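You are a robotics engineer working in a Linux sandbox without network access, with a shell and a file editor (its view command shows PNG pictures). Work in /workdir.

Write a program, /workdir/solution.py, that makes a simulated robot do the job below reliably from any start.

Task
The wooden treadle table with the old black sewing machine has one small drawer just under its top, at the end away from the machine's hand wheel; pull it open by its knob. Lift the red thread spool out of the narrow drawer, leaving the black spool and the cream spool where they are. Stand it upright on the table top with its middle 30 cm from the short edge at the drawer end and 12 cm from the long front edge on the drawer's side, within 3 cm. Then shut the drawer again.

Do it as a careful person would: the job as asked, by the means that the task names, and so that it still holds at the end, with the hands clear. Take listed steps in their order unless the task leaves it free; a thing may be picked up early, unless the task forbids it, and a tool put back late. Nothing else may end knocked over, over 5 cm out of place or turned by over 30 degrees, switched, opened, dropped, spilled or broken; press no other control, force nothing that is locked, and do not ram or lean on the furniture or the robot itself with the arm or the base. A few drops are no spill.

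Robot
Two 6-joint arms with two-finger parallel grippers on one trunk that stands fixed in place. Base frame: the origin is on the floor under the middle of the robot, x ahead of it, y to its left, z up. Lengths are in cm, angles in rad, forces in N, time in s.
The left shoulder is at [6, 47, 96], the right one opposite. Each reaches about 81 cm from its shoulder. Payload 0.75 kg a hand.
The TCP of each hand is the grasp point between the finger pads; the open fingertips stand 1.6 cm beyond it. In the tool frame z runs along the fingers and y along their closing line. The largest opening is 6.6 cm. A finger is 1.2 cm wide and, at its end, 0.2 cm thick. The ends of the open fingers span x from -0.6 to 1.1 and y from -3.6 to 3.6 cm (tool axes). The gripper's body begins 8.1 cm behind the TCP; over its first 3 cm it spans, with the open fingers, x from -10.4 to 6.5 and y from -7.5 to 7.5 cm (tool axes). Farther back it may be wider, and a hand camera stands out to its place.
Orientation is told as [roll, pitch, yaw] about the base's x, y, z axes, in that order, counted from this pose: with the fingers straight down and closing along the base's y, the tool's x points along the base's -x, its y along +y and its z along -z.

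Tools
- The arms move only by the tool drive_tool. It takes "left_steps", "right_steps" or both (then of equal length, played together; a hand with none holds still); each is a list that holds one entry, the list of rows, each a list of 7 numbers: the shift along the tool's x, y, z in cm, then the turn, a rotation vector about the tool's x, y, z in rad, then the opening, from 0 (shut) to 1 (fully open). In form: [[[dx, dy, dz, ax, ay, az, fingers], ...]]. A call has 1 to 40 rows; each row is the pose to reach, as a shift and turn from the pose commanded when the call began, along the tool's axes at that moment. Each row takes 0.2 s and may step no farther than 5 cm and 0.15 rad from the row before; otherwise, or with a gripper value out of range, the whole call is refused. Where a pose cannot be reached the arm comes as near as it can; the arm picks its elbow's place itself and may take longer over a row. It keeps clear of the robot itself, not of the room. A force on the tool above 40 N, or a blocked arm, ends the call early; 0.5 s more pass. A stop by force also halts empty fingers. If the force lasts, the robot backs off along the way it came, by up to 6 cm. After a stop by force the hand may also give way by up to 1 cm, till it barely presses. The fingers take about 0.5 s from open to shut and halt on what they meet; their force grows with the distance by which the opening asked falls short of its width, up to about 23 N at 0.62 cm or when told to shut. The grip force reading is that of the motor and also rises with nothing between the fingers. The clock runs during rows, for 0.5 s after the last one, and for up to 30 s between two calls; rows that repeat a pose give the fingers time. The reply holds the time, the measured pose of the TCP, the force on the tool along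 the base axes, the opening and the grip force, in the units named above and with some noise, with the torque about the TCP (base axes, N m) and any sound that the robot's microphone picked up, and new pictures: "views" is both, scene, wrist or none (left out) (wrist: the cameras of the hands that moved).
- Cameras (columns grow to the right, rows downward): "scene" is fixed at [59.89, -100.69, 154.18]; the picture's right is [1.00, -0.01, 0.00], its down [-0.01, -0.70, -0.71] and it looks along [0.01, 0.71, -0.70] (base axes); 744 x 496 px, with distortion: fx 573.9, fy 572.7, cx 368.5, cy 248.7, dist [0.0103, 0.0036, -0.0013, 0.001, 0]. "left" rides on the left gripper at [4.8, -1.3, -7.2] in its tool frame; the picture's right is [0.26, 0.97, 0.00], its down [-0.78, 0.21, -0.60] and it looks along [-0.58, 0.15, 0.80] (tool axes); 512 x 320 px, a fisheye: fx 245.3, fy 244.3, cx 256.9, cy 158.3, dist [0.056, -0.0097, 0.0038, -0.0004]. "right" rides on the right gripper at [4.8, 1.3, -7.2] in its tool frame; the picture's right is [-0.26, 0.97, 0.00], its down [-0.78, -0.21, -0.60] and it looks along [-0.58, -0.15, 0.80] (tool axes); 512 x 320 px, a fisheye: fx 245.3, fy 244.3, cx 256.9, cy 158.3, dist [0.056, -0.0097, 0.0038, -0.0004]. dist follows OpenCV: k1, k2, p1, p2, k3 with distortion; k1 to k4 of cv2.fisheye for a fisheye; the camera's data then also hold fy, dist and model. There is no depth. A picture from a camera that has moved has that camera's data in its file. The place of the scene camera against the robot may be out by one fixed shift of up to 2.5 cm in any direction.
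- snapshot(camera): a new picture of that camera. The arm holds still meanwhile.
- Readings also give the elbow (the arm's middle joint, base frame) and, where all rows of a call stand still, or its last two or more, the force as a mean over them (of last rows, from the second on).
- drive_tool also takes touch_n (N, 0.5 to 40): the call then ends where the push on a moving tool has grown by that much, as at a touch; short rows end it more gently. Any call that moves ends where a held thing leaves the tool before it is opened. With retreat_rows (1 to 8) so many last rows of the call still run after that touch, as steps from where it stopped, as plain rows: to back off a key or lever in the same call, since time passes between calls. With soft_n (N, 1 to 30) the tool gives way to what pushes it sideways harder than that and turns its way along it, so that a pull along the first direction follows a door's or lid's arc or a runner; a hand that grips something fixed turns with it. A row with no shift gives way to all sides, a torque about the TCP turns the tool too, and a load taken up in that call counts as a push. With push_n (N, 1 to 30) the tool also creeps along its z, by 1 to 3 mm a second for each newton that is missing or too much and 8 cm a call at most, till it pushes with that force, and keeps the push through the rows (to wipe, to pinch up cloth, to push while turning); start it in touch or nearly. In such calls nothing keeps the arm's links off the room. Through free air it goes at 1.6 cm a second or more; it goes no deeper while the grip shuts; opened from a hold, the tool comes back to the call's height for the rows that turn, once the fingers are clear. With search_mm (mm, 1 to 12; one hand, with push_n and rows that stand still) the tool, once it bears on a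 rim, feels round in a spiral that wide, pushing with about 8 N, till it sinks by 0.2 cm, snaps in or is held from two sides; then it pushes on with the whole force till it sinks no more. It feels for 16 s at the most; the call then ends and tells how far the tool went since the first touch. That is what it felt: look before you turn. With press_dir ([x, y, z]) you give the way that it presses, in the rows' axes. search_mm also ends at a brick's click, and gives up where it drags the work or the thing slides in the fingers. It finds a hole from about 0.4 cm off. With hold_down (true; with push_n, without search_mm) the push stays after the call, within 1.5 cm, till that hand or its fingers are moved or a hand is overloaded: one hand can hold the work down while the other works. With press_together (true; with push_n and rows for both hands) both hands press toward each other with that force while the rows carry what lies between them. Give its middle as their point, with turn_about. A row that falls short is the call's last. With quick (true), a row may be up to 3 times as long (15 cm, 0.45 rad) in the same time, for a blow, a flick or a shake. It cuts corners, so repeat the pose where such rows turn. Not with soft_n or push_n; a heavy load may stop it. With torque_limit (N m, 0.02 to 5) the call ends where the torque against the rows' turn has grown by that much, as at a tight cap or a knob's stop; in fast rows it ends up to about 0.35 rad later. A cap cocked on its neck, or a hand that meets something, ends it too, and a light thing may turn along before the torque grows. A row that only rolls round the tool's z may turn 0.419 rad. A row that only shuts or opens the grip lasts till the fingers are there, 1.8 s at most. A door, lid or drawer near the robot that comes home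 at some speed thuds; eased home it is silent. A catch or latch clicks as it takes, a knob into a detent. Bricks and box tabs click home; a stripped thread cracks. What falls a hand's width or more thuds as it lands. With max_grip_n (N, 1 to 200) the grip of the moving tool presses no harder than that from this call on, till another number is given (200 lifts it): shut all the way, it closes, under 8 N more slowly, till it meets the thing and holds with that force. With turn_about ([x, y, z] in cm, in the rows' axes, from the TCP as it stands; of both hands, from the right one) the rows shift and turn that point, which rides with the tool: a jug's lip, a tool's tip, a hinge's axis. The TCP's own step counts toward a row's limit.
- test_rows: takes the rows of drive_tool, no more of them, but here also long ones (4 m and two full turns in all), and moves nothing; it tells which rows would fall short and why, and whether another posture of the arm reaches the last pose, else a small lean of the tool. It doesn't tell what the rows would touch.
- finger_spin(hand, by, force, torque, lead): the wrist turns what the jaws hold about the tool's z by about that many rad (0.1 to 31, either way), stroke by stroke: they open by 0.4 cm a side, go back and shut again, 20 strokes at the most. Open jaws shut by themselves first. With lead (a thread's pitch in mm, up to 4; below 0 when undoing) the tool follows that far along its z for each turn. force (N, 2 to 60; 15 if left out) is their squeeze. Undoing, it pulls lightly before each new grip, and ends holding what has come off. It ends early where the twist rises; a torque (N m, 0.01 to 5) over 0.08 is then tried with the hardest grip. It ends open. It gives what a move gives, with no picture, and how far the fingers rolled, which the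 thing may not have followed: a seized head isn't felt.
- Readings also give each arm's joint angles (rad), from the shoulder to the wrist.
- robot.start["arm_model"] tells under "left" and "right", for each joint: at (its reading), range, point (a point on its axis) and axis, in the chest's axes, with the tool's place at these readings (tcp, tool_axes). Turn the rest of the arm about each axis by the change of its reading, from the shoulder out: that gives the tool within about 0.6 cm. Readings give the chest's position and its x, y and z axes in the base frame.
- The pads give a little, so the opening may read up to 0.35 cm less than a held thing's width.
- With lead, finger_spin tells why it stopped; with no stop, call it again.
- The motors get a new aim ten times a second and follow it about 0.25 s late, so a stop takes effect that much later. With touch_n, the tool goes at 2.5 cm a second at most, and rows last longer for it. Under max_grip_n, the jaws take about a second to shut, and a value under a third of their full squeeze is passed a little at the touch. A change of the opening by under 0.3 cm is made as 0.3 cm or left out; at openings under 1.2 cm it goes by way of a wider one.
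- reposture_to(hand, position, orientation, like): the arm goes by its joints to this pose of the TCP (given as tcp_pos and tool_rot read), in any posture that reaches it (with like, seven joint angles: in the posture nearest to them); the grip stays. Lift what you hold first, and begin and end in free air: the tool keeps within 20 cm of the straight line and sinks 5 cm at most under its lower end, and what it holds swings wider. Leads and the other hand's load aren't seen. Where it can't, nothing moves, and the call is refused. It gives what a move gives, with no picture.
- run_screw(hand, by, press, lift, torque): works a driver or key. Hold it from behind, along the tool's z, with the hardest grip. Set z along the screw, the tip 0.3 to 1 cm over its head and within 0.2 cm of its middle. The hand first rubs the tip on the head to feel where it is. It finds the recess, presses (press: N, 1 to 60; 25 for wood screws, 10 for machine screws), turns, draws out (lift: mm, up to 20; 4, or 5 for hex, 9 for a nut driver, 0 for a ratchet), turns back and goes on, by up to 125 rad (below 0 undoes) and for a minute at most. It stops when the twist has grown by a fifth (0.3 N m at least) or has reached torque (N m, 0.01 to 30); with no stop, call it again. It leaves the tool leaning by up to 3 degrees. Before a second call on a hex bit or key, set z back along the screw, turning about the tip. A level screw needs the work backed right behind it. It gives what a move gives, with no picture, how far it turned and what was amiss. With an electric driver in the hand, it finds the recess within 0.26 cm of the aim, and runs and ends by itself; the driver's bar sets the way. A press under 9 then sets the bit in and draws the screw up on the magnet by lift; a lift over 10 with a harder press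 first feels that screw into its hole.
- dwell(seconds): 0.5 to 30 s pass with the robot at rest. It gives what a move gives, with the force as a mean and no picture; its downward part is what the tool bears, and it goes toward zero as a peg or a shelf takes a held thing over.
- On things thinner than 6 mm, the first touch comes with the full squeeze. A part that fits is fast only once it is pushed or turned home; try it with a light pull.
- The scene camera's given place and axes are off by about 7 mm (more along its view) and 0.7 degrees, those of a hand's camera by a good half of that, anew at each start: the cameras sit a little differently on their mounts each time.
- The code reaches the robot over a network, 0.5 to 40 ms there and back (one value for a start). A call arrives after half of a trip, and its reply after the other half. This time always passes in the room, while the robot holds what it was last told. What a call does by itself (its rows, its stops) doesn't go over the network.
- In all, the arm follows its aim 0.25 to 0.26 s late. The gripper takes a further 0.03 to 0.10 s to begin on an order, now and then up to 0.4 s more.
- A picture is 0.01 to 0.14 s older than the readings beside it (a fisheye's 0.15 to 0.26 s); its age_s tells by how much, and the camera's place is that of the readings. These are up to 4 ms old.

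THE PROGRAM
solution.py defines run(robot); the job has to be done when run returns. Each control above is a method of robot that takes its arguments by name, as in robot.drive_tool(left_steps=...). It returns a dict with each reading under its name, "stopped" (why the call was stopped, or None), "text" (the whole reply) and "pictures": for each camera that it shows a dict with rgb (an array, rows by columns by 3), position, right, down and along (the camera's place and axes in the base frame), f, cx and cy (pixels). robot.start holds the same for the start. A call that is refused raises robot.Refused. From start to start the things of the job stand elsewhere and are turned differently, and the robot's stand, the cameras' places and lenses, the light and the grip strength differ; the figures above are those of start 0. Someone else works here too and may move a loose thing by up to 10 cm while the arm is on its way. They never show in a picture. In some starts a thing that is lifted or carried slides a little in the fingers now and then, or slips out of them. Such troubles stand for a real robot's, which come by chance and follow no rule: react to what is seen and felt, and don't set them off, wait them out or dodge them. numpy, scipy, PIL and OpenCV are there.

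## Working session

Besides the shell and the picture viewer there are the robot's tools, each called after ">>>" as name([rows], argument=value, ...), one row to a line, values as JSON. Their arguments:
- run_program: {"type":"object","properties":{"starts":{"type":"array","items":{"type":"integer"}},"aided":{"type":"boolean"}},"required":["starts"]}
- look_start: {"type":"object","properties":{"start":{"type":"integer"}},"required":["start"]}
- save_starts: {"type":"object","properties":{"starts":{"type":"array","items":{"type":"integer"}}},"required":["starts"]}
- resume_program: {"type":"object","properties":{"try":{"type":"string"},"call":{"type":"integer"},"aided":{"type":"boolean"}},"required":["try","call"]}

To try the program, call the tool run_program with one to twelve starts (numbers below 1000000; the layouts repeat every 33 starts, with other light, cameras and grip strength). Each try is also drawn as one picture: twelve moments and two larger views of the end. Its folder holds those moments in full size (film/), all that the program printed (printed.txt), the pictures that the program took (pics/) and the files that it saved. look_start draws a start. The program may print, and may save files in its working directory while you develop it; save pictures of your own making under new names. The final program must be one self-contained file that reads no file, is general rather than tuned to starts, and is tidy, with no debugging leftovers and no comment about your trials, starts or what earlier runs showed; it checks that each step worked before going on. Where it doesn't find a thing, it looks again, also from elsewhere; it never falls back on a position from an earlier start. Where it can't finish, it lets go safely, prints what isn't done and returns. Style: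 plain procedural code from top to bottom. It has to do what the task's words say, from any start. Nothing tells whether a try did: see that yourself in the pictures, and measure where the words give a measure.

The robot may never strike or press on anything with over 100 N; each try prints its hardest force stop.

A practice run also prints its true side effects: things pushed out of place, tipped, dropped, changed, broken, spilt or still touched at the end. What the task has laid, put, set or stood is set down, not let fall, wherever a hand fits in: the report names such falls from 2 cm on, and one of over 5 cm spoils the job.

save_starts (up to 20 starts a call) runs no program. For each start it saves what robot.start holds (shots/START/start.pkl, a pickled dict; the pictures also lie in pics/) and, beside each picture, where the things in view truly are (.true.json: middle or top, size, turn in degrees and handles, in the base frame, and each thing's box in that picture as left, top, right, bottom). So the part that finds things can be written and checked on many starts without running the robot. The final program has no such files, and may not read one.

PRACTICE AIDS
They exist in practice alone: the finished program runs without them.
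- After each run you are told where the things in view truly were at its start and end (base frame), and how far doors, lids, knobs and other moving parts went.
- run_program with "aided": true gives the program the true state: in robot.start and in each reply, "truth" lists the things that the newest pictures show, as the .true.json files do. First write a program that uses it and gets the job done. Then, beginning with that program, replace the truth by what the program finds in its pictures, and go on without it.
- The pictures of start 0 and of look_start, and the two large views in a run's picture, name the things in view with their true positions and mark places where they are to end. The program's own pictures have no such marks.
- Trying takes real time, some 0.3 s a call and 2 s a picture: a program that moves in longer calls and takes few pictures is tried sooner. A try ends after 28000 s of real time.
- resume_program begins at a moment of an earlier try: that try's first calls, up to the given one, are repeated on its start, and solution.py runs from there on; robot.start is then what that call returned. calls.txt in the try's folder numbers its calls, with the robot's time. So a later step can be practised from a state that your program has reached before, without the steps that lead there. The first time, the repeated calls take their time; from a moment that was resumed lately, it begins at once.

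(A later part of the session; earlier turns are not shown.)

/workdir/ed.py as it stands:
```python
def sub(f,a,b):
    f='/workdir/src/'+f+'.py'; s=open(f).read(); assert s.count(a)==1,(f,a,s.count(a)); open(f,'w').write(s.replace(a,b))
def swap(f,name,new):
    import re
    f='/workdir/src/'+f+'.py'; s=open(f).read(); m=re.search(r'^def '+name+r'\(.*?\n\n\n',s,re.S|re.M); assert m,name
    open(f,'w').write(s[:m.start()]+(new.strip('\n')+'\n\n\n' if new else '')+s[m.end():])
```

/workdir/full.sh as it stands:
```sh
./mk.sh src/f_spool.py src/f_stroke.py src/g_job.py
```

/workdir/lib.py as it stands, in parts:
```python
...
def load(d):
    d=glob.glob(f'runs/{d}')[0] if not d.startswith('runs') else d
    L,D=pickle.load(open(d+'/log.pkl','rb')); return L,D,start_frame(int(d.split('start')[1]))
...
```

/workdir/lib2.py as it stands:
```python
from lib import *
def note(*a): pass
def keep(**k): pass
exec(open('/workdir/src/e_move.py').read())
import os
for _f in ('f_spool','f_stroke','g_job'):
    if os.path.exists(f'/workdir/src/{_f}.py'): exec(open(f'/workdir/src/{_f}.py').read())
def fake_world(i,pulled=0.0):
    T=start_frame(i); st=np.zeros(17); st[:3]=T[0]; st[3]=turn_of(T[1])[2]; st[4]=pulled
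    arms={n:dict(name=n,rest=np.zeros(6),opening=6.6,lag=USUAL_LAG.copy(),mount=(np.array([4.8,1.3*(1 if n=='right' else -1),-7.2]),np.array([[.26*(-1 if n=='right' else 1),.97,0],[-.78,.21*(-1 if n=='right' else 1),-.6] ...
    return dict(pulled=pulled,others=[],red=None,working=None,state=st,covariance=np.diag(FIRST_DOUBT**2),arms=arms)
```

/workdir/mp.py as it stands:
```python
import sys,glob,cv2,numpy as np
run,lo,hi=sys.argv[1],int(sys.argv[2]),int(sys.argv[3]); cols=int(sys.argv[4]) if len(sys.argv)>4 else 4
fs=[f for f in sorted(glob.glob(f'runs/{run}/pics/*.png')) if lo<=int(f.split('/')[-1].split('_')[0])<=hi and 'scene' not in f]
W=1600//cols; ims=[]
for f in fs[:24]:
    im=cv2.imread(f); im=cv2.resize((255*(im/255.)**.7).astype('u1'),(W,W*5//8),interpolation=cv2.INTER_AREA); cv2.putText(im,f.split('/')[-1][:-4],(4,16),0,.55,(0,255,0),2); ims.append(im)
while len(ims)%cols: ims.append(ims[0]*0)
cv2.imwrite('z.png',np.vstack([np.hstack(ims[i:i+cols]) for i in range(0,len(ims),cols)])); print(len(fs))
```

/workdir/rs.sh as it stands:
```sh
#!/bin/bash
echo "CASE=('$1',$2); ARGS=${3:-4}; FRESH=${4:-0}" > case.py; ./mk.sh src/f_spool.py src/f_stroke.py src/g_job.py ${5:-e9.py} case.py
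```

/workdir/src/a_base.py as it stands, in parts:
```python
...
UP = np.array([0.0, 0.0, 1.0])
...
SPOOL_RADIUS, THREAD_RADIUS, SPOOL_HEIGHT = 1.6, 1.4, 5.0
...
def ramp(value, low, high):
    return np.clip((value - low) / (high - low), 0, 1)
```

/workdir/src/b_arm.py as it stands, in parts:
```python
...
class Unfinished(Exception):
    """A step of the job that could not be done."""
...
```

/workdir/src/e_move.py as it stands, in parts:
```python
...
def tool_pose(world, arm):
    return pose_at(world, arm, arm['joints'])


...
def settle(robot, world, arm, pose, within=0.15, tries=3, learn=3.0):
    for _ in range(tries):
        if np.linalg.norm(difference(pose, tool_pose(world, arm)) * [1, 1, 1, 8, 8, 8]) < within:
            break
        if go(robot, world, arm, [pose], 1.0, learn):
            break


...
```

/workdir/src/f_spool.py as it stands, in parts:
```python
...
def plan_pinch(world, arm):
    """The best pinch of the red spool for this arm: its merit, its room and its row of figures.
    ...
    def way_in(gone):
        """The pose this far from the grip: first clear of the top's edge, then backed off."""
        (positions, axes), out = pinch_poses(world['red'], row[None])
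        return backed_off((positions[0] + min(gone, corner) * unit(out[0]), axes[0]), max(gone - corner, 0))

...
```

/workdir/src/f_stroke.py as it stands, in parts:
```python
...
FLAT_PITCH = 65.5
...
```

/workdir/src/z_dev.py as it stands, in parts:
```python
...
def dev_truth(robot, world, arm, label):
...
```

```bash
cd /workdir && grep -E "standing|coax choice|TRUE|  pressed|  dragged" runs/047_start121/notes.txt | cut -c1-170 | head -40; grep -E "coax plan" runs/047_start121/notes.txt | head -14 | cut -c1-200; ls -d runs/*start22 runs/*start55 runs/*start121
```

```text
[51] standing [-10.08, -12.91, 53.66, 0.15] [6.08, -9.18, 42.77, 39.13] [1.93, -12.84, 49.17, -5.85]
[51] coax choice right -0.36 0.46 [8.95, 55.23, -89.91, 1.24, 0.85, 0.91, 0.61, 10.16, -12.24]
[59] standing [5.95, -9.07, 44.93, 40.19] [-10.09, -12.94, 45.41, -1.2] [1.89, -12.87, 57.11, -5.7]
[59] coax choice right -0.36 0.5 [9.54, 55.06, -89.8, 1.25, 0.83, 0.89, 0.6, 15.96, 4.96]
[67] standing [-10.1, -12.92, 51.05, -0.15] [6.09, -9.14, 42.79, 39.42] [1.91, -12.87, 50.16, -5.7]
[67] coax choice right -0.05 4.03 [-0.04, 65.27, 90.0, 0.8, 0.47, 5.05, -1.6]
[85] TRUE beside [1.94, -12.87, -6.8, 0.0, -90.0] tip [6.69, -8.99, -0.79] low [5.17, -9.0, -4.03]
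[86]   pressed [0.21, 0.0, -0.02] [-9.9, -15.8, 11.1]
[87] TRUE pressed [1.94, -12.87, -6.8, 0.0, -90.0] tip [7.01, -9.12, -1.06] low [5.52, -9.07, -4.32]
[88]   dragged [0.4, 0.21, 0.2] [10.3, 15.8, -9.5]
[89] TRUE dragged [1.94, -12.87, -6.8, 0.0, -90.0] tip [5.44, -8.86, -0.85] low [3.97, -8.81, -4.12]
[90]   dragged [0.57, -0.04, 0.57] [11.8, 14.4, -7.6]
[91] TRUE dragged [1.94, -12.87, -6.8, 0.0, -90.0] tip [3.97, -9.06, -1.12] low [2.52, -9.0, -4.39]
[94] TRUE out [1.94, -12.87, -6.8, 0.0, -90.0] tip [-1.59, -8.86, 1.63] low [-3.11, -8.85, -1.62]
[103] standing [-10.11, -12.91, 55.36, -0.15] [6.5, -8.89, 41.41, 39.75] [1.9, -12.87, 49.45, -5.7]
[103] coax choice right -0.38 0.43 [7.56, 56.95, 90.63, 1.09, 0.58, 0.72, 0.66, 9.55, 5.04]
[111] standing [-10.17, -12.95, 45.23, -1.2] [6.55, -8.99, 41.19, 39.0] [1.9, -12.9, 48.64, -5.7]
[111] coax choice right -0.37 0.36 [7.84, 57.65, 91.08, 1.01, 0.57, 0.71, 0.77, 16.14, -13.06]
[119] standing [-10.11, -12.91, 51.15, -0.15] [6.61, -8.89, 38.81, 39.11] [1.91, -12.87, 54.76, -5.87]
[119] coax choice right 0.02 4.33 [5.0, 64.92, 90.0, 0.8, 0.12, 3.11, 0.77]
[138] TRUE beside [2.25, -12.88, -6.8, 0.0, -90.0] tip [6.97, -8.57, -0.93] low [5.46, -8.72, -4.17]
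[139]   pressed [-0.03, 0.32, 0.21] [-15.9, -18.0, 15.3]
[140] TRUE pressed [2.57, -12.89, -6.8, 0.0, -90.0] tip [7.24, -8.54, -0.84] low [5.75, -8.65, -4.09]
[141]   dragged [-0.01, -0.09, -0.64] [12.3, 16.9, -13.5]
[142] TRUE dragged [2.57, -12.89, -6.8, 0.0, -90.0] tip [5.5, -9.14, -1.74] low [3.97, -9.23, -4.97]
[143]   dragged [0.08, -0.04, -0.05] [12.2, 15.1, -10.1]
[144] TRUE dragged [2.57, -12.89, -6.8, 0.0, -90.0] tip [3.97, -9.25, -1.76] low [2.47, -9.36, -5.01]
[147] TRUE out [2.57, -12.89, -6.8, 0.0, -90.0] tip [-1.63, -9.84, 1.8] low [-3.15, -9.98, -1.43]
[156] standing [-10.29, -12.85, 49.01, 0.3] [2.54, -12.86, 37.28, -5.85] [7.34, -8.72, 24.01, 28.91]
[156] coax choice left -0.8 7.83 [-14.75, 52.61, 90.0, 0.87, 0.56, 6.7, 13.03, 7.98]
[164] standing [-10.46, -12.95, 43.59, -1.2] [2.55, -12.92, 44.53, -6.15] [7.36, -8.52, 23.69, 33.16]
[164] coax choice left -0.81 7.85 [-13.37, 52.35, 90.0, 0.98, 0.56, 45.0, 11.66, 7.99]
[172] standing [-10.21, -12.94, 46.68, 0.3] [2.72, -12.93, 28.51, -6.25] [7.36, -8.42, 25.16, 32.91]
[172] coax choice right -0.34 4.29 [14.1, 65.5, 90.0, 0.8, 0.1, 12.63, -2.08]
[180] standing [-10.47, -12.95, 41.81, -1.2] [2.58, -12.9, 40.15, -6.18] [7.39, -8.32, 20.17, 32.48]
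[180] coax choice right -0.34 4.25 [14.89, 65.5, 90.0, 0.8, 0.1, 3.0, -1.97]
[188] standing [-10.29, -12.95, 50.56, -0.15] [2.74, -12.87, 30.27, -6.15] [6.52, -8.43, 12.35, 20.03]
[188] coax choice right -0.34 4.45 [11.94, 65.5, 90.0, 0.8, 0.1, 5.21, -2.52]
[196] standing [-10.46, -12.95, 41.57, -1.2] [2.57, -12.87, 45.88, -6.32] [6.8, -8.08, 17.18, 20.5]
[196] coax choice right -0.34 4.18 [13.28, 65.5, 90.0, 0.8, 0.1, 5.18, -2.25]
[51] coax plan left 8 -2.2 room -0.78 ease 0.57 worth 0.33 end [-0.75, 2.22] [-8.48, 52.14, -90.0, 0.92, 0.51, 6.95, 8.29, 6.83]
[51] coax plan left 8 -2.1 room -0.78 ease 1.15 worth 0.3 end [-1.87, 2.73] [-13.73, 51.59, 90.0, 1.07, 0.47, 7.11, 9.88, 7.97]
[51] coax plan left 9 -3.23 room -0.27 ease 0.42 worth -1.8 end [5.28, 2.97] [-8.53, 58.31, -96.26, 0.93, 0.32, 0.79, 0.63, 19.15, -1.98]
[51] coax plan left 9 -2.21 room -0.35 ease 0.37 worth -0.52 end [5.14, 2.97] [-11.32, 55.09, 87.8, 1.25, 0.55, 0.94, 0.61, 17.28, -7.39]
[51] coax plan right 8 -2.68 room -0.79 ease 0.34 worth -0.04 end [-1.59, 1.87] [19.61, 56.37, -90.0, 0.33, 0.58, 6.57, -17.18, 7.67]
[51] coax plan right 8 -2.72 room -0.8 ease 0.27 worth 0.07 end [-0.89, 1.77] [19.64, 56.07, 90.0, 0.53, 0.57, 6.42, -16.08, 6.98]
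[51] coax plan right 9 -1.59 room -0.36 ease 0.44 worth 0.07 end [5.17, 2.97] [8.95, 55.23, -89.91, 1.24, 0.85, 0.91, 0.61, 10.16, -12.24]
[51] coax plan right 9 -1.65 room -0.35 ease 0.41 worth -0.05 end [5.09, 2.97] [8.18, 56.54, 90.03, 1.12, 0.88, 0.98, 0.62, 15.89, -20.0]
[59] coax plan left 8 -2.13 room -0.78 ease 0.56 worth 0.34 end [-2.0, 2.35] [-4.68, 51.94, -90.0, 0.97, 0.5, 7.05, 4.42, 7.94]
[59] coax plan left 8 -2.09 room -0.78 ease 1.31 worth 0.31 end [-2.04, 2.84] [-14.55, 52.19, 90.0, 0.9, 0.52, 7.02, 10.76, 8.0]
[59] coax plan left 9 -3.22 room -0.35 ease 0.42 worth -1.53 end [5.2, 2.97] [-9.29, 55.53, -97.02, 1.24, 0.6, 0.74, 0.8, 10.76, 11.0]
[59] coax plan left 9 -2.28 room -0.21 ease 0.34 worth -1.04 end [5.2, 2.97] [-9.3, 59.54, 80.99, 0.89, 0.17, 0.75, 0.74, 8.62, -12.66]
[59] coax plan right 8 -2.86 room -0.81 ease 0.39 worth -0.25 end [-1.69, 1.69] [20.02, 60.41, -90.0, 0.3, 0.53, 37.28, -15.4, 7.66]
[59] coax plan right 8 -2.89 room -0.82 ease 0.4 worth -0.27 end [-1.99, 1.78] [20.8, 61.98, 90.0, 0.48, 0.51, 33.96, -17.0, 7.95]
runs/014_start22
runs/031_start22
runs/038_start22
runs/043_start55
runs/044_start55
runs/045_start55
runs/046_start121
runs/047_start121
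```

```bash
cd /workdir && python3 mp.py 047_start121 38 70 4
```

```text
7
```

View /workdir/z.png

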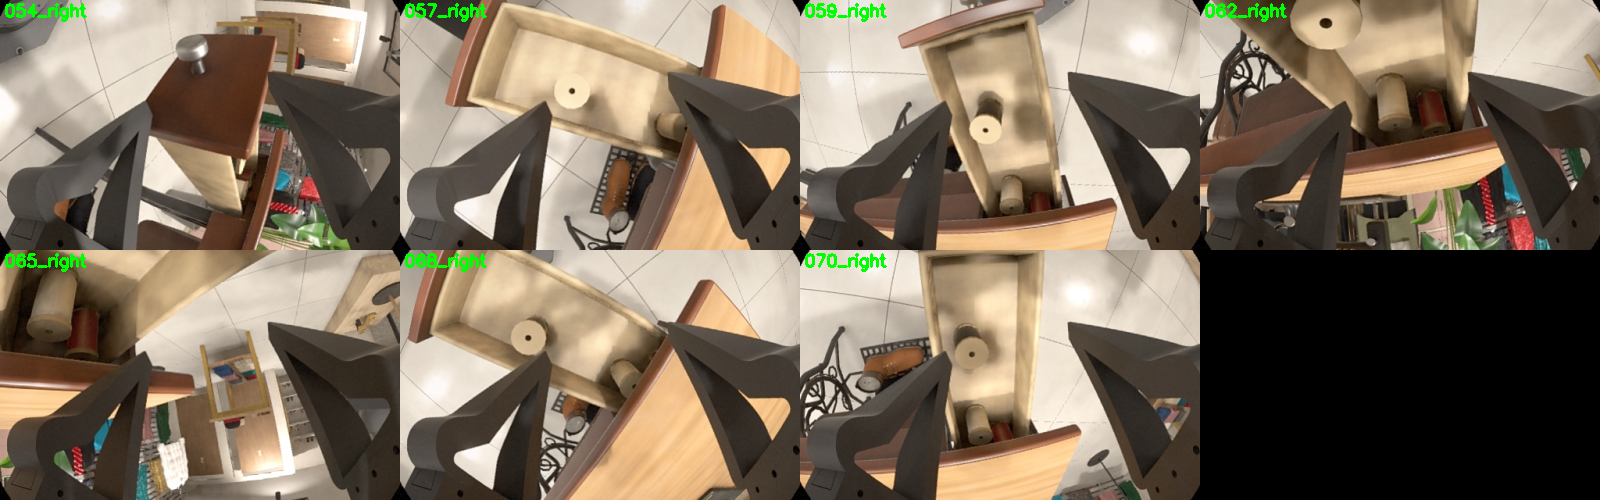

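```bash
cd /workdir && cat e9.py e10.py mk.sh s7.py; for r in 044_start55 045_start55; do grep -E "standing|coax choice|  pressed|  dragged|red in drawer" runs/$r/notes.txt | cut -c1-150 | head -12; done
```

```text
def run(robot):
    world = dev_resume(*CASE)
    if FRESH: find_red(robot, world, 1)
    for _ in range(ARGS):
        name, leeway, gain, kind, row = best_plan(world, plan_stroke); note('coax choice', name, leeway, gain, row)
        stroke(robot, world, use_arm(robot, world, name), kind, row)
        find_red(robot, world, 1); dev_mark(world)
        if world['red'][0][0] < 0 or not upright(world['red'][1]): break
def run(robot):
    world = dev_resume(*CASE); world['dead ends'] = ARGS
    try: bring_spool(robot, world)
    except Unfinished as e: print(e)
#!/bin/bash
cat src/a_base.py src/b_arm.py src/c_shape.py src/d_see.py src/d_spools.py src/e_move.py "$@" src/z_dev.py > solution.py
python3 -m pyflakes solution.py 2>/dev/null || python3 -c "import ast;ast.parse(open('solution.py').read())"
from lib2 import *
import lib2
def pr(*a):
    if a[0]=='coax plan' and a[3]<TH: return
    print(*[np.round(x,2).tolist() if isinstance(x,(np.ndarray,float)) else x for x in a][1:],flush=True)
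TH=float(os.environ.get('TH',-1.5)); lib2.note=pr
for arg in sys.argv[1:]:
    run,n=arg.split('/'); w={'caution':0.0,'dead ends':0,**pickle.loads(pickle.load(open('runs/'+run+'/marks.pkl','rb'))[int(n)])}
    w['dead ends']=int(os.environ.get('DE',0))
    print('==',arg,np.round(w['red'][0][:2]-[0,DRAWER_V],1),[np.round(o[0][:2]-[0,DRAWER_V],1) for o in w['others']])
    for a in w['arms'].values(): plan_stroke(w,a)
[8] standing [-10.09, -12.9, 54.91, 0.15] [6.12, -9.1, 38.08, 39.09] [1.92, -12.9, 50.11, -4.8]
[8] red in drawer [6.12, -9.1, -6.8, 0.0, 0.0, 1.0, 38.08, 39.09] [6.03, -9.15, -6.8, 0.0, 0.0, 1.0, 42.7, 40.36]
[8] coax choice right 0.01 4.08 [-0.7, 62.5, 90.0, 0.8, 0.12, 17.85, 0.22]
[28]   pressed [0.18, 0.31, 0.55] [-10.2, -14.6, 13.6]
[30]   dragged [0.54, 0.01, 0.49] [11.9, 15.6, -6.7]
[32]   dragged [0.88, -0.08, 1.15] [11.4, 13.8, -2.7]
[45] standing [-10.67, -13.11, 43.69, 0.3] [1.88, -12.9, 34.85, -4.8] [4.42, -8.42, 4.89, 18.2]
[45] red in drawer [4.42, -8.42, -6.8, 0.0, 0.0, 1.0, 4.89, 18.2] [2.03, -9.52, -7.7, 1.0, 0.0, 0.0, 76.51, 45.85]
[45] coax choice right 0.02 3.06 [8.56, 61.93, -90.0, 0.87, 0.59, 17.27, -13.38, 2.74]
[63]   pressed [0.23, -0.08, -0.06] [-9.6, -13.9, 13.0]
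[65]   dragged [0.45, -0.04, 0.01] [12.3, 16.1, -11.7]
[67]   dragged [0.4, 0.08, 0.03] [11.8, 15.3, -12.9]
[8] standing [-10.67, -13.04, 41.74, 0.3] [1.86, -12.92, 32.87, -5.7] [4.56, -8.27, 7.94, 21.36]
[8] red in drawer [4.56, -8.27, -6.8, 0.0, 0.0, 1.0, 7.94, 21.36] [2.08, -9.55, -7.7, 1.0, -0.03, 0.0, 90.96, 44.86]
[29] standing [-10.62, -13.12, 44.76, 0.15] [2.16, -12.93, 49.1, -5.7] [4.57, -9.41, 5.81, 27.41]
[29] red in drawer [4.57, -9.41, -6.8, 0.0, 0.0, 1.0, 5.81, 27.41] [2.09, -9.71, -7.7, 1.0, -0.06, 0.0, 88.73, 46.48]
```

```bash
cd /workdir && cat lib2.py | head -20; PYTHONPATH=. python3 - <<'E'
from ed import sub
sub('f_stroke','''    tips = [foot + (over * np.cos(tilt) - SPOOL_HEIGHT * np.sin(tilt))[:, None] * way
            + np.outer(over * np.sin(tilt) + SPOOL_HEIGHT * np.cos(tilt), UP) for tilt in (0, 0.35, 0.7)]
''','''    tips = [foot + (over * np.cos(tilt) - SPOOL_HEIGHT * np.sin(tilt))[:, None] * way
            + np.outer(over * np.sin(tilt) + SPOOL_HEIGHT * np.cos(tilt) + eased, UP)
            for tilt, eased in ((0, 0), (0.42, 0), (0.88, 0.4))]
''')
sub('f_stroke','''        tilt = [(0.3, 0.8), (0.1, 0.5), (3, 45), (-20, 20)]
        choices += [(tilt_stroke, [(-30, 30), (50, FLAT_PITCH), (spin, spin), *tilt]) for spin in (-90, 90)]''','''        tilt = [(0.5, 1.3), (0.1, 0.5), (12, 45), (-20, 20)]
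        choices += [(tilt_stroke, [(-30, 30), (50, 63), (spin, spin), *tilt]) for spin in (-90, 90)]''')
E
./full.sh; DE=2 TH=-1.2 python3 s7.py 047_start121/67
```

```text
from lib import *
def note(*a): pass
def keep(**k): pass
exec(open('/workdir/src/e_move.py').read())
import os
for _f in ('f_spool','f_stroke','g_job'):
    if os.path.exists(f'/workdir/src/{_f}.py'): exec(open(f'/workdir/src/{_f}.py').read())
def fake_world(i,pulled=0.0):
    T=start_frame(i); st=np.zeros(17); st[:3]=T[0]; st[3]=turn_of(T[1])[2]; st[4]=pulled
    arms={n:dict(name=n,rest=np.zeros(6),opening=6.6,lag=USUAL_LAG.copy(),mount=(np.array([4.8,1.3*(1 if n=='right' else -1),-7.2]),np.array([[.26*(-1 if n=='right' else 1),.97,0],[-.78,.21*(-1 if n=='right' else 1),-.6],[-.58,.15*(-1 if n=='right' else 1),.8]]).T)) for n in HANDS}
    return dict(pulled=pulled,others=[],red=None,working=None,state=st,covariance=np.diag(FIRST_DOUBT**2),arms=arms)
== 047_start121/67 [6.1 2.2] [array([-10.1,  -1.5]), array([ 1.9, -1.5])]
left 7 1.62 room -0.19 ease 0.42 worth 1.97 end [2.0, 2.1] [-3.52, 62.43, -90.0, 1.3, 0.1, 17.69, 5.48]
left 7 1.84 room -0.14 ease 0.4 worth 1.99 end [2.0, 2.4] [-5.61, 63.0, 90.0, 1.3, 0.1, 17.5, 3.36]
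right 7 1.89 room -0.14 ease 0.63 worth 1.99 end [2.0, 2.03] [5.67, 63.0, -90.0, 1.3, 0.1, 14.54, -2.74]
right 7 1.9 room -0.14 ease 0.69 worth 2.0 end [2.0, 2.03] [4.61, 63.0, 90.0, 1.3, 0.1, 12.3, -1.72]
```

```bash
cd /workdir && sed -i "s/    world = dev_resume(\*CASE)$/    world = dev_resume(*CASE); world['dead ends'] = 2/" e9.py && ./rs.sh 047_start121 67 1 0 e9.py; sed -n 64,69p runs/047_start121/calls.txt
```

```text
64 161.6 s drive_tool
65 161.6 s snapshot
66 167.5 s drive_tool
67 167.5 s snapshot
68 206.1 s drive_tool
69 209.8 s drive_tool
```

>>> resume_program(try="047_start121", call=67, aided=true)

```text
start 121: the program ran to its end; ended at 253 s after 30 calls; force stops 1, the hardest at 40 N; side effects: old spool tipped; old spool was dropped, not set down; thread spool was let fall 9 cm into its place; picture: runs/054_start121/film.png
truly, at the start (base frame, cm): treadle table drawer middle [59.1, 5.8, 68.4], slid to 0.0 (shut 0.0, open 22.5); treadle table top top [75.5, -16.5, 76.0], turned -70.0 degrees
truly, at the end (base frame, cm): treadle table drawer middle [38.0, -1.8, 68.4], slid to 22.5 (shut 0.0, open 22.5); thread spool middle [43.2, -0.7, 68.3], turned 21.0 degrees; treadle table top top [75.5, -16.5, 76.0], turned -70.0 degrees; thread spool middle [37.1, -3.8, 69.2], turned -90.0 degrees; thread spool middle [48.3, 0.3, 69.2], turned -90.0 degrees
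truly, parts that move: treadle table drawer slides from 0 (shut) to 225 (open) mm: 0 at the start, 0 to 225 on the way, 225 at the end
```

```bash
cd /workdir && grep -E "standing|coax choice|  feel|  pressed|  dragged|red in drawer|TRUE" runs/054_start121/notes.txt | cut -c1-150 | tail -18; python3 mp.py 054_start121 0 200 4
```

```text
[0] coax choice right -0.14 4.22 [4.61, 63.0, 90.0, 1.3, 0.1, 12.3, -1.72]
[6]   feel [-1.12, -9.64, 1.2] [-0.03, -0.03, 0.04] [-8.7, -13.3, 8.3] 
[7]   feel [-0.57, -9.63, 1.08] [0.06, -0.12, -0.07] [-8.9, -12.8, 8.1] 
[8]   feel [-0.02, -9.61, 0.97] [-0.03, 0.03, -0.08] [-7.9, -12.6, 9.2] 
[9]   feel [0.53, -9.6, 0.86] [0.04, 0.07, 0.02] [-8.3, -14.8, 7.0] 
[10]   feel [1.08, -9.58, 0.74] [-0.1, -0.08, -0.15] [-9.7, -13.9, 7.8] 
[11]   feel [1.63, -9.56, 0.63] [0.14, 0.02, 0.04] [-7.1, -9.6, 6.7] 
[12]   feel [2.17, -9.55, 0.51] [-0.08, -0.18, -0.05] [-9.4, -13.6, 8.4] 
[13]   feel [2.72, -9.53, 0.4] [-0.02, 0.07, 0.16] [-10.2, -13.2, 8.7] 
[14]   feel [3.27, -9.52, 0.29] [-0.11, 0.01, -0.11] [-10.8, -14.4, 9.4] 
[15]   feel [3.82, -9.5, 0.17] [0.06, 0.12, 0.03] [-11.4, -13.8, 9.1] 
[16]   feel [4.37, -9.49, 0.06] [0.07, -0.11, -0.03] [-11.1, -14.8, 8.9] 
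[17]   feel [4.92, -9.47, -0.06] [0.03, 0.04, -0.01] [-9.6, -14.4, 8.6] 
[18]   feel [5.47, -9.45, -0.17] [-0.14, 0.07, 0.14] [-20.4, -23.9, 14.4] 
[19]   feel [6.02, -9.44, -0.28] [-0.51, 0.17, 0.1] [1.8, 4.9, -0.5] stopped in row 4 (right hand): the force
[21] TRUE out [-1.39, -9.74, -1.2, 0.0, 76.0] tip [-0.86, -9.39, 4.63] low [-2.41, -9.55, 1.41]
[30] standing [-10.14, -12.9, 52.2, 0.0] [1.95, -12.87, 35.8, -7.43] [-2.84, -12.39, 8.14, 32.44]
[30] red in drawer [-2.84, -12.39, -6.8, 0.0, 0.0, 1.0, 8.14, 32.44] [-3.46, -12.02, -7.7, -0.05, 1.0, 0.0, 74.09, 49.85]
8
```

View /workdir/z.png

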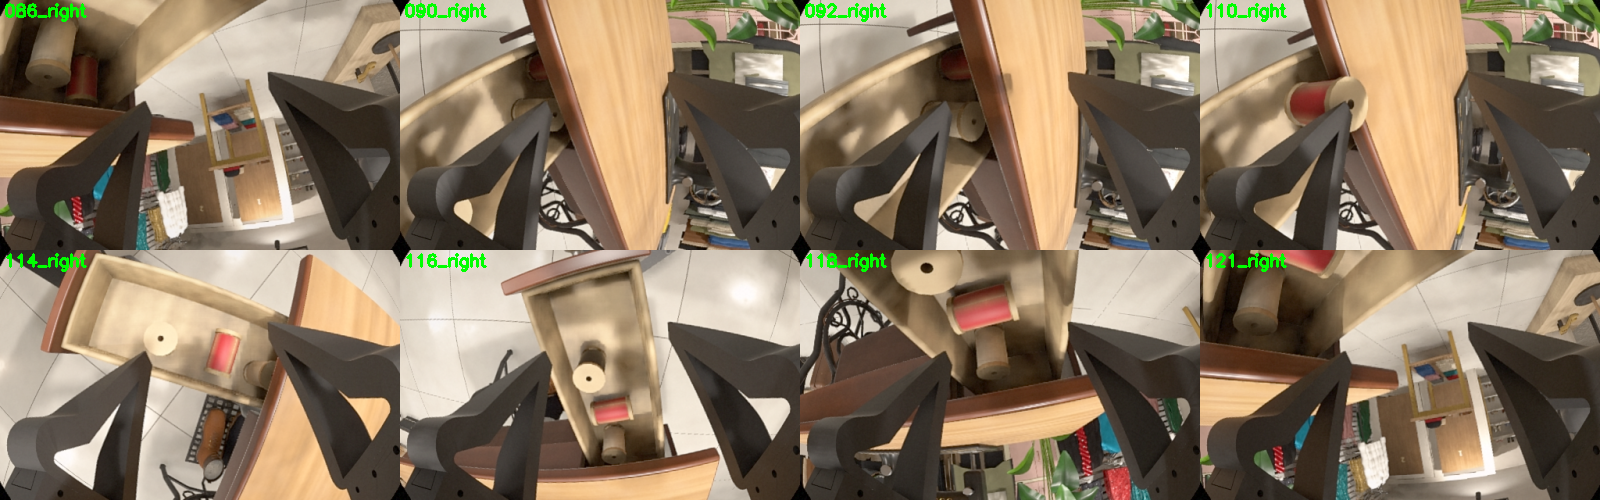

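```bash
cd /workdir && PYTHONPATH=. python3 - <<'E'
from ed import sub
sub('f_stroke','''        tilt = [(0.5, 1.3), (0.1, 0.5), (12, 45), (-20, 20)]
        choices += [(tilt_stroke, [(-30, 30), (50, 63), (spin, spin), *tilt]) for spin in (-90, 90)]''','''        tilt = [(0.4, 0.75), (0.2, 0.3), (8, 45), (-20, 20)]
        choices += [(tilt_stroke, [(-30, 30), (50, FLAT_PITCH), (spin, spin), *tilt]) for spin in (-90, 90)]''')
sub('f_stroke','3 * over + lift - (veer / 30)**2 - 2','2 * over - (veer / 30)**2 - 1')
E
./full.sh; DE=2 TH=-1.2 python3 s7.py 047_start121/67;  ./rs.sh 047_start121 67 1 0 e9.py
```

```text
== 047_start121/67 [6.1 2.2] [array([-10.1,  -1.5]), array([ 1.9, -1.5])]
left 7 -0.23 room -0.28 ease 0.4 worth 0.48 end [2.0, 2.09] [-2.46, 60.55, -90.0, 0.75, 0.2, 8.0, 4.5]
left 7 0.04 room -0.21 ease 0.42 worth 0.47 end [1.99, 2.23] [-4.62, 61.38, 90.0, 0.75, 0.2, 8.21, 4.75]
right 7 0.23 room -0.18 ease 0.88 worth 0.49 end [2.0, 2.03] [6.24, 61.7, -90.0, 0.75, 0.2, 17.27, -3.36]
right 7 0.33 room -0.15 ease 0.57 worth 0.5 end [1.99, 2.18] [0.0, 61.52, 90.0, 0.75, 0.2, 8.46, 0.82]
```

>>> resume_program(try="047_start121", call=67, aided=true)

```text
start 121: the program ran to its end; ended at 258 s after 36 calls; force stops 0; side effects: old spool tipped; picture: runs/055_start121/film.png
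truly, at the start (base frame, cm): treadle table drawer middle [59.1, 5.8, 68.4], slid to 0.0 (shut 0.0, open 22.5); treadle table top top [75.5, -16.5, 76.0], turned -70.0 degrees
truly, at the end (base frame, cm): treadle table drawer middle [38.0, -1.8, 68.4], slid to 22.5 (shut 0.0, open 22.5); thread spool middle [48.2, 3.9, 68.3], turned 110.0 degrees; treadle table top top [75.5, -16.5, 76.0], turned -70.0 degrees; thread spool middle [37.1, -3.8, 69.2], turned -90.0 degrees; thread spool middle [48.3, 0.3, 69.2], turned -90.0 degrees
truly, parts that move: treadle table drawer slides from 0 (shut) to 225 (open) mm: 0 at the start, 0 to 225 on the way, 225 at the end
```

```bash
cd /workdir && grep -E "standing|coax choice|  feel|  pressed|  dragged|red in drawer|TRUE" runs/055_start121/notes.txt | cut -c1-150 | tail -15
```

```text
[13]   feel [3.24, -9.37, 0.09] [-0.0, 0.01, 0.05] [-9.9, -15.8, 7.9] 
[14]   feel [3.81, -9.39, 0.02] [-0.02, 0.08, -0.04] [-10.9, -16.1, 8.5] 
[15]   feel [4.39, -9.41, -0.05] [0.06, 0.03, -0.02] [-10.5, -16.0, 8.2] 
[16]   feel [4.97, -9.43, -0.12] [-0.05, -0.12, -0.2] [-11.7, -16.2, 8.4] 
[17]   feel [5.54, -9.45, -0.19] [-0.19, 0.22, -0.21] [-19.3, -23.6, 12.9] 
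[18] TRUE beside [1.94, -12.87, -6.8, 0.0, -90.0] tip [6.75, -8.93, -1.17] low [5.03, -8.97, -4.31]
[19]   pressed [0.01, 0.22, 0.05] [-12.6, -15.8, 10.6]
[20] TRUE pressed [1.94, -12.87, -6.8, 0.0, -90.0] tip [6.97, -8.93, -1.1] low [5.29, -8.94, -4.26]
[21]   dragged [0.25, 0.25, 0.08] [10.4, 15.1, -8.0]
[22] TRUE dragged [1.94, -12.87, -6.8, 0.0, -90.0] tip [5.1, -8.92, -1.18] low [3.43, -8.88, -4.35]
[23]   dragged [0.41, -0.0, 0.32] [9.0, 15.1, -8.5]
[24] TRUE dragged [3.61, -9.44, -6.5, 50.0, 78.0] tip [3.25, -9.21, -1.65] low [1.58, -9.15, -4.82]
[27] TRUE out [1.94, -12.87, -6.8, 0.0, -90.0] tip [-1.58, -9.11, 1.8] low [-3.29, -9.1, -1.35]
[36] standing [-10.06, -12.95, 57.06, 0.21] [1.95, -12.86, 46.92, -5.7]
[36] red in drawer [-10.06, -12.95, -6.8, 0.0, 0.0, 1.0, 57.06, 0.21] [2.99, -9.45, -7.7, 1.0, 0.0, 0.0, 96.01, 45.14]
```

```bash
cd /workdir && cat s13.py; python3 -c "
import pickle;print(list(pickle.load(open('runs/055_start121/marks.pkl','rb'))))"; python3 s13.py 055_start121/36
```

```text
from lib2 import *
import lib2
def pr(*a): print(*[np.round(x,2).tolist() if isinstance(x,(np.ndarray,float)) else x for x in a][1:],flush=True)
lib2.note=pr
for arg in sys.argv[1:]:
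    run,n=arg.split('/'); w={'caution':0.0,'dead ends':0,**pickle.loads(pickle.load(open('runs/'+run+'/marks.pkl','rb'))[int(n)])}
    print('==',arg,np.round(w['red'][0][:2]-[0,DRAWER_V],1),w['red'][1],[np.round(o[0][:2]-[0,DRAWER_V],1) for o in w['others']])
    for a in w['arms'].values(): print(plan_pinch(w,a))
[36]
== 055_start121/36 [3.  1.9] [-1. -0. -0.] [array([-10.1,  -1.6]), array([ 1.9, -1.5])]
(-inf, -1.0, None)
right -1.03 -0.5 1.02 1.62 [-3.77, 32.63, 17.55, 2.1, 3.72, 0.43, 0.07, 6.33, 4.4]
(np.float64(-1.0274162360063874), np.float64(-0.5019359588623047), array([-3.77, 32.63, 17.55,  2.1 ,  3.72,  0.43,  0.07,  6.33,  4.4 ]))
```

```bash
cd /workdir && PYTHONPATH=. python3 - <<'E'
from ed import sub
sub('f_stroke','''((0, 0), (0.42, 0), (0.88, 0.4))]''','''((0, 0), (0.4, 0), (0.78, 0.1))]''')
sub('f_stroke','tips[2] - way + 0.7 * UP]','tips[2] + 0.2 * way + UP]')
E
./rs.sh 047_start121 67 1 0 e9.py
```

```text
(no output)
```

>>> resume_program(try="047_start121", call=67, aided=true)

```text
start 121: the program ran to its end; ended at 257 s after 36 calls; force stops 0; side effects: old spool tipped; picture: runs/056_start121/film.png
truly, at the start (base frame, cm): treadle table drawer middle [59.1, 5.8, 68.4], slid to 0.0 (shut 0.0, open 22.5); treadle table top top [75.5, -16.5, 76.0], turned -70.0 degrees
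truly, at the end (base frame, cm): treadle table drawer middle [38.0, -1.9, 68.4], slid to 22.5 (shut 0.0, open 22.5); thread spool middle [48.3, 3.9, 68.3], turned 109.0 degrees; treadle table top top [75.5, -16.5, 76.0], turned -70.0 degrees; thread spool middle [37.1, -3.8, 69.2], turned -90.0 degrees; thread spool middle [48.3, 0.3, 69.2], turned -90.0 degrees
truly, parts that move: treadle table drawer slides from 0 (shut) to 225 (open) mm: 0 at the start, 0 to 225 on the way, 225 at the end
```

```bash
cd /workdir && grep -E "standing|coax choice|  feel|  pressed|  dragged|red in drawer|TRUE" runs/056_start121/notes.txt | cut -c1-150 | tail -13
```

```text
[15]   feel [4.44, -9.36, 0.21] [0.04, 0.07, -0.09] [-10.9, -17.1, 7.5] 
[16]   feel [4.98, -9.38, 0.01] [-0.04, 0.03, -0.01] [-12.8, -16.2, 8.1] 
[17]   feel [5.52, -9.4, -0.19] [-0.07, 0.21, -0.04] [-14.7, -19.3, 11.2] 
[18] TRUE beside [1.94, -12.87, -6.8, 0.0, -90.0] tip [6.85, -8.88, -0.99] low [5.17, -8.93, -4.15]
[19]   pressed [0.04, 0.18, 0.08] [-12.5, -16.0, 12.1]
[20] TRUE pressed [1.94, -12.87, -6.8, 0.0, -90.0] tip [6.98, -8.92, -1.04] low [5.31, -8.88, -4.21]
[21]   dragged [0.23, 0.36, 0.27] [10.1, 15.0, -7.8]
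[22] TRUE dragged [1.94, -12.87, -6.8, 0.0, -90.0] tip [5.16, -8.63, -0.95] low [3.52, -8.55, -4.13]
[23]   dragged [0.6, -0.02, 0.65] [10.8, 15.1, -7.4]
[24] TRUE dragged [4.09, -9.29, -6.4, 40.0, 81.0] tip [3.82, -8.94, -1.27] low [2.19, -8.84, -4.46]
[27] TRUE out [1.94, -12.87, -6.8, 0.0, -90.0] tip [-1.18, -8.91, 2.78] low [-2.86, -8.91, -0.38]
[36] standing [-10.1, -12.91, 55.18, 0.19] [1.93, -12.84, 41.84, -5.7] [4.81, -10.11, 4.91, 25.07]
[36] red in drawer [4.81, -10.11, -6.8, 0.0, 0.0, 1.0, 4.91, 25.07] [3.15, -9.54, -7.7, 1.0, -0.03, 0.0, 93.43, 44.23]
```

```bash
cd /workdir && cat > s21.py <<'E'
from lib2 import *
import lib2
def pr(*a): pass
lib2.note=pr
for arg in ('055_start121/36','056_start121/36'):
  for sh in ((0,0),(0,-.6),(.5,-.5),(0,-1.2),(5,0)):
    run,n=arg.split('/'); w={'caution':0.0,'dead ends':0,**pickle.loads(pickle.load(open('runs/'+run+'/marks.pkl','rb'))[int(n)])}
    w['others']=[(o[0]+np.r_[sh,0]*(o[0][0]>0),o[1]) for o in w['others']]
    for a in list(w['arms'].values())[1:]:
        r=plan_pinch(w,a); print(arg,sh,a['name'],np.round(r[:2],2),None if r[2] is None else np.round(r[2],2).tolist(),flush=True)
E
python3 s21.py
```

```text
055_start121/36 (0, 0) right [-1.03 -0.5 ] [-3.77, 32.63, 17.55, 2.1, 3.72, 0.43, 0.07, 6.33, 4.4]
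055_start121/36 (0, -0.6) right [-0.86 -0.43] [-2.18, 33.51, 15.33, 2.1, 3.72, 0.4, 0.3, 4.43, 2.07]
055_start121/36 (0.5, -0.5) right [-0.5  -0.25] [1.48, 33.25, 15.55, 2.1, 3.7, 0.41, 0.28, 4.69, 5.02]
055_start121/36 (0, -1.2) right [-0.6 -0.3] [10.0, 49.62, 9.36, 2.1, 3.7, 0.4, 0.29, 4.51, 4.4]
055_start121/36 (5, 0) right [-0.57 -0.32] [10.0, 50.0, 8.73, 1.28, 3.7, 0.42, 0.3, 5.01, 5.42]
056_start121/36 (0, 0) right [-0.94 -0.46] [351.32, 36.36, 19.44, 2.1, 3.7, 0.41, 0.29, 4.51, 3.09]
056_start121/36 (0, -0.6) right [-1.02 -0.5 ] [358.29, 37.84, 14.29, 2.08, 3.7, 0.4, 0.3, 6.41, 5.74]
056_start121/36 (0.5, -0.5) right [-0.7  -0.35] [360.52, 33.89, 13.89, 2.1, 3.73, 0.4, 0.29, 4.65, 2.78]
056_start121/36 (0, -1.2) right [-0.81 -0.41] [368.28, 49.14, 10.57, 2.1, 3.7, 0.44, 0.27, 4.62, 4.3]
056_start121/36 (5, 0) right [-0.47 -0.23] [366.52, 35.44, 11.28, 2.1, 3.71, 0.4, 0.3, 5.43, 5.86]
```

```bash
cd /workdir && PYTHONPATH=. python3 - <<'E'
from ed import sub
sub('g_job',"        if room < -0.2:\n","        if room < -0.2 - 0.09 * world['dead ends']:\n")
E
./rs.sh 056_start121 36 4 0 e10.py; tail -2 runs/056_start121/calls.txt
```

```text
102 256.6 s drive_tool
103 256.6 s snapshot
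```

>>> resume_program(try="056_start121", call=103, aided=true)

```text
start 121: the program ran to its end; ended at 2073 s after 592 calls; force stops 30, the hardest at 40 N; side effects: old spool tipped; picture: runs/057_start121/film.png
truly, at the start (base frame, cm): treadle table drawer middle [59.1, 5.8, 68.4], slid to 0.0 (shut 0.0, open 22.5); treadle table top top [75.5, -16.5, 76.0], turned -70.0 degrees
truly, at the end (base frame, cm): treadle table drawer middle [38.1, -1.8, 68.4], slid to 22.39 (shut 0.0, open 22.5); thread spool middle [48.1, 4.5, 68.2], turned 111.0 degrees; treadle table top top [75.5, -16.5, 76.0], turned -70.0 degrees; thread spool middle [36.6, -4.5, 69.2], turned -102.0 degrees; thread spool middle [49.6, 0.2, 69.2], turned -92.0 degrees
truly, parts that move: treadle table drawer slides from 0 (shut) to 225 (open) mm: 0 at the start, 0 to 225 on the way, 223.9 at the end
the red spool did not get to its place
```

```bash
cd /workdir && grep -E "pinch|  feel|red in drawer|TRUE|red again|in hand" runs/057_start121/notes.txt | cut -c1-160 | head -40
```

```text
[8] red in drawer [4.75, -10.14, -6.8, 0.0, 0.0, 1.0, 5.4, 25.76] [3.16, -9.45, -7.7, 1.0, -0.01, 0.0, 88.48, 43.11]
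[8] pinch plan right -1.01 -0.49 1.02 1.78 [351.49, 36.26, 19.37, 2.1, 3.7, 0.42, 0.29, 6.86, 3.55]
[10] red again [3.19, -9.55, -7.7, 0.03, -0.1, 29.12, 1.0]
[16] red again [4.01, -9.53, -7.7, 0.82, 0.02, 16.34, 0.77]
[19]   feel [-1.42, -8.44, -4.86] [0.01, 0.34, 0.27] [-2.7, 13.6, 17.4] 
[20]   feel [-1.04, -8.72, -5.17] [-0.09, 0.69, 0.45] [-11.4, -1.7, 21.9] 
[20] pinched 3.76
[30] red in drawer [5.23, -9.8, -6.8, 0.0, 0.0, 1.0, 9.39, 23.18] [2.86, -9.51, -7.7, 1.0, -0.01, 0.0, 88.62, 42.05]
[30] pinch plan right -1.06 -0.55 1.02 1.52 [355.24, 34.51, 17.5, 2.1, 3.74, 0.84, 0.29, 5.69, 5.73]
[36] red again [2.83, -9.49, -7.7, -0.03, 0.02, 27.78, 1.0]
[41] red again [2.87, -9.49, -7.7, 0.04, -0.0, 21.69, 1.0]
[42]   feel [-1.17, -9.93, -5.4] [0.24, -0.17, 0.05] [-8.0, -14.2, 10.4] 
[43]   feel [-0.76, -9.93, -5.82] [0.23, -0.26, 0.14] [-7.6, -15.2, 11.4] 
[44]   feel [-0.35, -9.94, -6.23] [0.23, -0.39, 0.17] [-8.2, -14.4, 12.2] 
[45]   feel [0.07, -9.94, -6.65] [0.03, -0.35, 0.54] [-1.8, -1.7, 4.8] stopped in row 4 (right hand): the force
[45] pinched 3.56
[55] red in drawer [5.05, -9.73, -6.8, 0.0, 0.0, 1.0, 11.92, 28.3] [2.9, -9.79, -7.7, 1.0, 0.05, 0.0, 94.9, 44.79]
[55] pinch plan right -0.37 -0.19 1.03 1.58 [1.52, 33.25, 14.28, 2.1, 3.7, 0.44, -0.06, 4.26, 3.43]
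[57] red again [2.88, -9.76, -7.7, -0.02, 0.03, 30.74, 1.0]
[63] red again [3.0, -9.79, -7.7, 0.12, -0.03, 27.3, 0.94]
[65]   feel [-0.83, -10.01, -5.15] [-0.16, 0.02, -0.2] [-8.7, -15.5, 8.0] 
[66]   feel [-0.5, -10.04, -5.52] [-0.19, -0.04, -0.11] [-9.0, -13.5, 9.5] 
[67]   feel [-0.17, -10.08, -5.88] [0.16, -0.11, 0.06] [-10.1, -15.7, 8.8] 
[68]   feel [0.16, -10.11, -6.24] [0.11, -0.07, 0.2] [-16.1, -25.9, 15.2] 
[69]   feel [0.49, -10.15, -6.61] [-0.22, -0.08, 0.41] [3.2, 2.6, 0.9] stopped in row 2 (right hand): the force
[69] pinched 3.64
[79] red in drawer [5.41, -9.81, -6.8, 0.0, 0.0, 1.0, 10.61, 25.13] [2.99, -10.02, -7.7, 1.0, 0.03, 0.0, 89.99, 45.65]
[79] pinch plan right -0.17 -0.08 1.01 1.76 [1.64, 34.6, 13.1, 2.1, 3.7, 0.4, 0.03, 5.05, 3.74]
[81] red again [2.99, -9.96, -7.7, 0.0, 0.06, 27.86, 1.0]
[85] red again [3.5, -9.89, -7.7, 0.51, 0.07, 22.0, 1.0]
[86]   feel [-1.05, -10.43, -5.48] [-0.04, -0.21, -0.12] [-9.7, -13.9, 7.5] 
[87]   feel [-0.58, -10.39, -5.76] [-0.01, 0.03, -0.0] [-9.9, -15.1, 9.1] 
[88]   feel [-0.1, -10.35, -6.04] [-0.1, -0.03, -0.11] [-9.8, -14.9, 8.2] 
[89]   feel [0.37, -10.31, -6.32] [-0.02, -0.05, 0.07] [-11.1, -16.5, 9.2] 
[90]   feel [0.84, -10.28, -6.6] [-0.3, -0.13, 0.12] [4.3, 6.1, -0.4] stopped in row 3 (right hand): the force
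[90] pinched 3.64
[100] red in drawer [5.51, -8.42, -6.8, 0.0, 0.0, 1.0, 10.08, 24.65] [2.96, -8.88, -7.7, 1.0, 0.05, 0.0, 94.13, 47.53]
[100] pinch plan right -0.67 -0.28 0.99 1.5 [10.91, 31.82, 18.62, 2.1, 4.04, 0.51, 0.09, 4.52, 5.93]
[104] red again [2.96, -9.01, -7.7, 0.0, -0.13, 27.62, 1.0]
[108] red again [3.02, -8.72, -7.7, 0.06, 0.29, 28.59, 0.96]
```

```bash
cd /workdir && PYTHONPATH=. python3 - <<'E'
from ed import sub
sub('g_job',"""        if room < -0.2 - 0.09 * world['dead ends']:
            world['dead ends'], world['caution'] = world['dead ends'] + 1, 0.0
            if world['dead ends'] > 5:
                raise Unfinished('there is no room to take the red spool')
            continue
""","""        if room < -0.2:
            world['dead ends'], world['caution'] = world['dead ends'] + 1, 0.0
            if world['dead ends'] > 5:
                raise Unfinished('there is no room to take the red spool')
            if in_drawer or world['dead ends'] < 3 or room < -0.6:
                continue
""")
sub('f_spool',"""        red = world['red'][0] + ramp(score, 10, 25) * (red[0] - world['red'][0]), red[1]
""","""        across = np.cross(red[1], np.cross(red[0] - world['red'][0], red[1]))
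        red = world['red'][0] + ramp(score, 10, 25) * across, red[1]
""")
sub('f_spool',"""            settle(robot, world, arm, way_in(0), tries=2, learn=0.3)
            dev_truth(robot, world, arm, 'at grip')  # DEV
""","""            settle(robot, world, arm, way_in(0), tries=2, learn=0.3)
        if np.linalg.norm(way_in(0)[0] - tool_pose(world, arm)[0]) < 0.7:
            dev_truth(robot, world, arm, 'at grip')  # DEV
""")
E
./rs.sh 056_start121 36 2 0 e10.py
```

```text
(no output)
```

>>> resume_program(try="056_start121", call=103, aided=true)

```text
start 121: the program ran to its end; ended at 441 s after 64 calls; force stops 5, the hardest at 42 N; side effects: old spool tipped; picture: runs/058_start121/film.png
truly, at the start (base frame, cm): treadle table drawer middle [59.1, 5.8, 68.4], slid to 0.0 (shut 0.0, open 22.5); treadle table top top [75.5, -16.5, 76.0], turned -70.0 degrees
truly, at the end (base frame, cm): treadle table drawer middle [40.0, -1.1, 68.4], slid to 20.33 (shut 0.0, open 22.5); thread spool middle [50.1, 4.6, 68.3], turned 109.0 degrees; treadle table top top [75.5, -16.5, 76.0], turned -70.0 degrees; thread spool middle [39.5, -3.3, 69.2], turned -90.0 degrees; thread spool middle [50.5, 1.0, 69.2], turned -91.0 degrees
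truly, parts that move: treadle table drawer slides from 0 (shut) to 225 (open) mm: 0 at the start, 0 to 225 on the way, 203.3 at the end
there is no room to take the red spool
```

```bash
cd /workdir && grep -E "pinch|  feel|red in drawer|TRUE|red again|in hand" runs/058_start121/notes.txt | cut -c1-160 | head -44
```

```text
[8] red in drawer [5.22, -8.33, -6.8, 0.0, 0.0, 1.0, 5.19, 23.26] [3.19, -9.45, -7.7, 1.0, 0.0, 0.0, 93.59, 43.97]
[8] pinch plan right -1.1 -0.55 1.07 1.64 [-5.42, 35.08, 17.63, 2.1, 3.7, 0.4, 0.1, 3.3, 2.83]
[10] red again [3.06, -9.57, -7.7, -0.13, -0.12, 28.34, 1.0]
[16] red again [3.29, -9.51, -7.7, 0.11, 0.06, 23.72, 1.0]
[17]   feel [-0.58, -9.98, -5.4] [0.19, -0.21, 0.27] [-8.6, -15.7, 11.4] 
[18]   feel [-0.2, -9.95, -5.81] [-0.1, -0.14, 0.57] [-1.9, -1.3, 5.2] stopped in row 4 (right hand): the force
[18] pinched 3.56
[28] red in drawer [5.67, -9.55, -6.8, 0.0, 0.0, 1.0, 8.91, 25.24] [3.14, -9.42, -7.7, 1.0, 0.01, 0.0, 94.49, 53.92]
[28] pinch plan right -0.94 -0.46 1.02 1.71 [-6.38, 35.53, 18.24, 2.1, 3.75, 0.4, 0.26, 5.71, 3.66]
[30] red again [3.15, -9.55, -7.7, 0.01, -0.13, 30.77, 1.0]
[34] red again [3.95, -9.48, -7.7, 0.82, 0.07, 12.45, 0.92]
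[35]   feel [-0.61, -9.29, -3.42] [-0.13, 0.13, 0.62] [-1.9, -1.1, 4.8] stopped in row 3 (right hand): the force
[35] pinched 3.6
[45] red in drawer [6.52, -10.18, -6.8, 0.0, 0.0, 1.0, 9.27, 20.38] [4.31, -9.45, -7.7, 1.0, 0.0, 0.0, 88.44, 41.34]
[45] pinch plan right -0.86 -0.41 0.96 1.09 [9.86, 49.9, 8.09, 2.1, 3.7, 0.4, 0.24, 5.63, 4.14]
[47] red again [4.28, -9.45, -7.7, -0.03, -0.0, 29.62, 1.0]
[51] red again [4.89, -9.37, -7.7, 0.58, 0.08, 21.81, 1.0]
[52]   feel [0.0, -10.17, -5.6] [-0.02, 0.01, 0.02] [-11.8, -13.9, 13.7] 
[53]   feel [0.39, -10.11, -5.89] [0.05, -0.09, 0.12] [-13.8, -16.7, 17.7] 
[54]   feel [0.77, -10.06, -6.18] [0.17, -0.05, 0.5] [-1.1, 1.1, 5.1] stopped in row 3 (right hand): the force
[54] pinched 3.52
[64] red in drawer [4.99, -9.53, -6.8, 0.0, 0.0, 1.0, 3.06, 17.68] [5.08, -9.42, -7.7, 1.0, 0.0, 0.0, 99.27, 36.36]
[64] pinch plan right -1.26 -0.5 0.76 1.1 [9.69, 49.59, 7.86, 2.1, 3.7, 0.4, 0.24, 7.0, 2.4]
```

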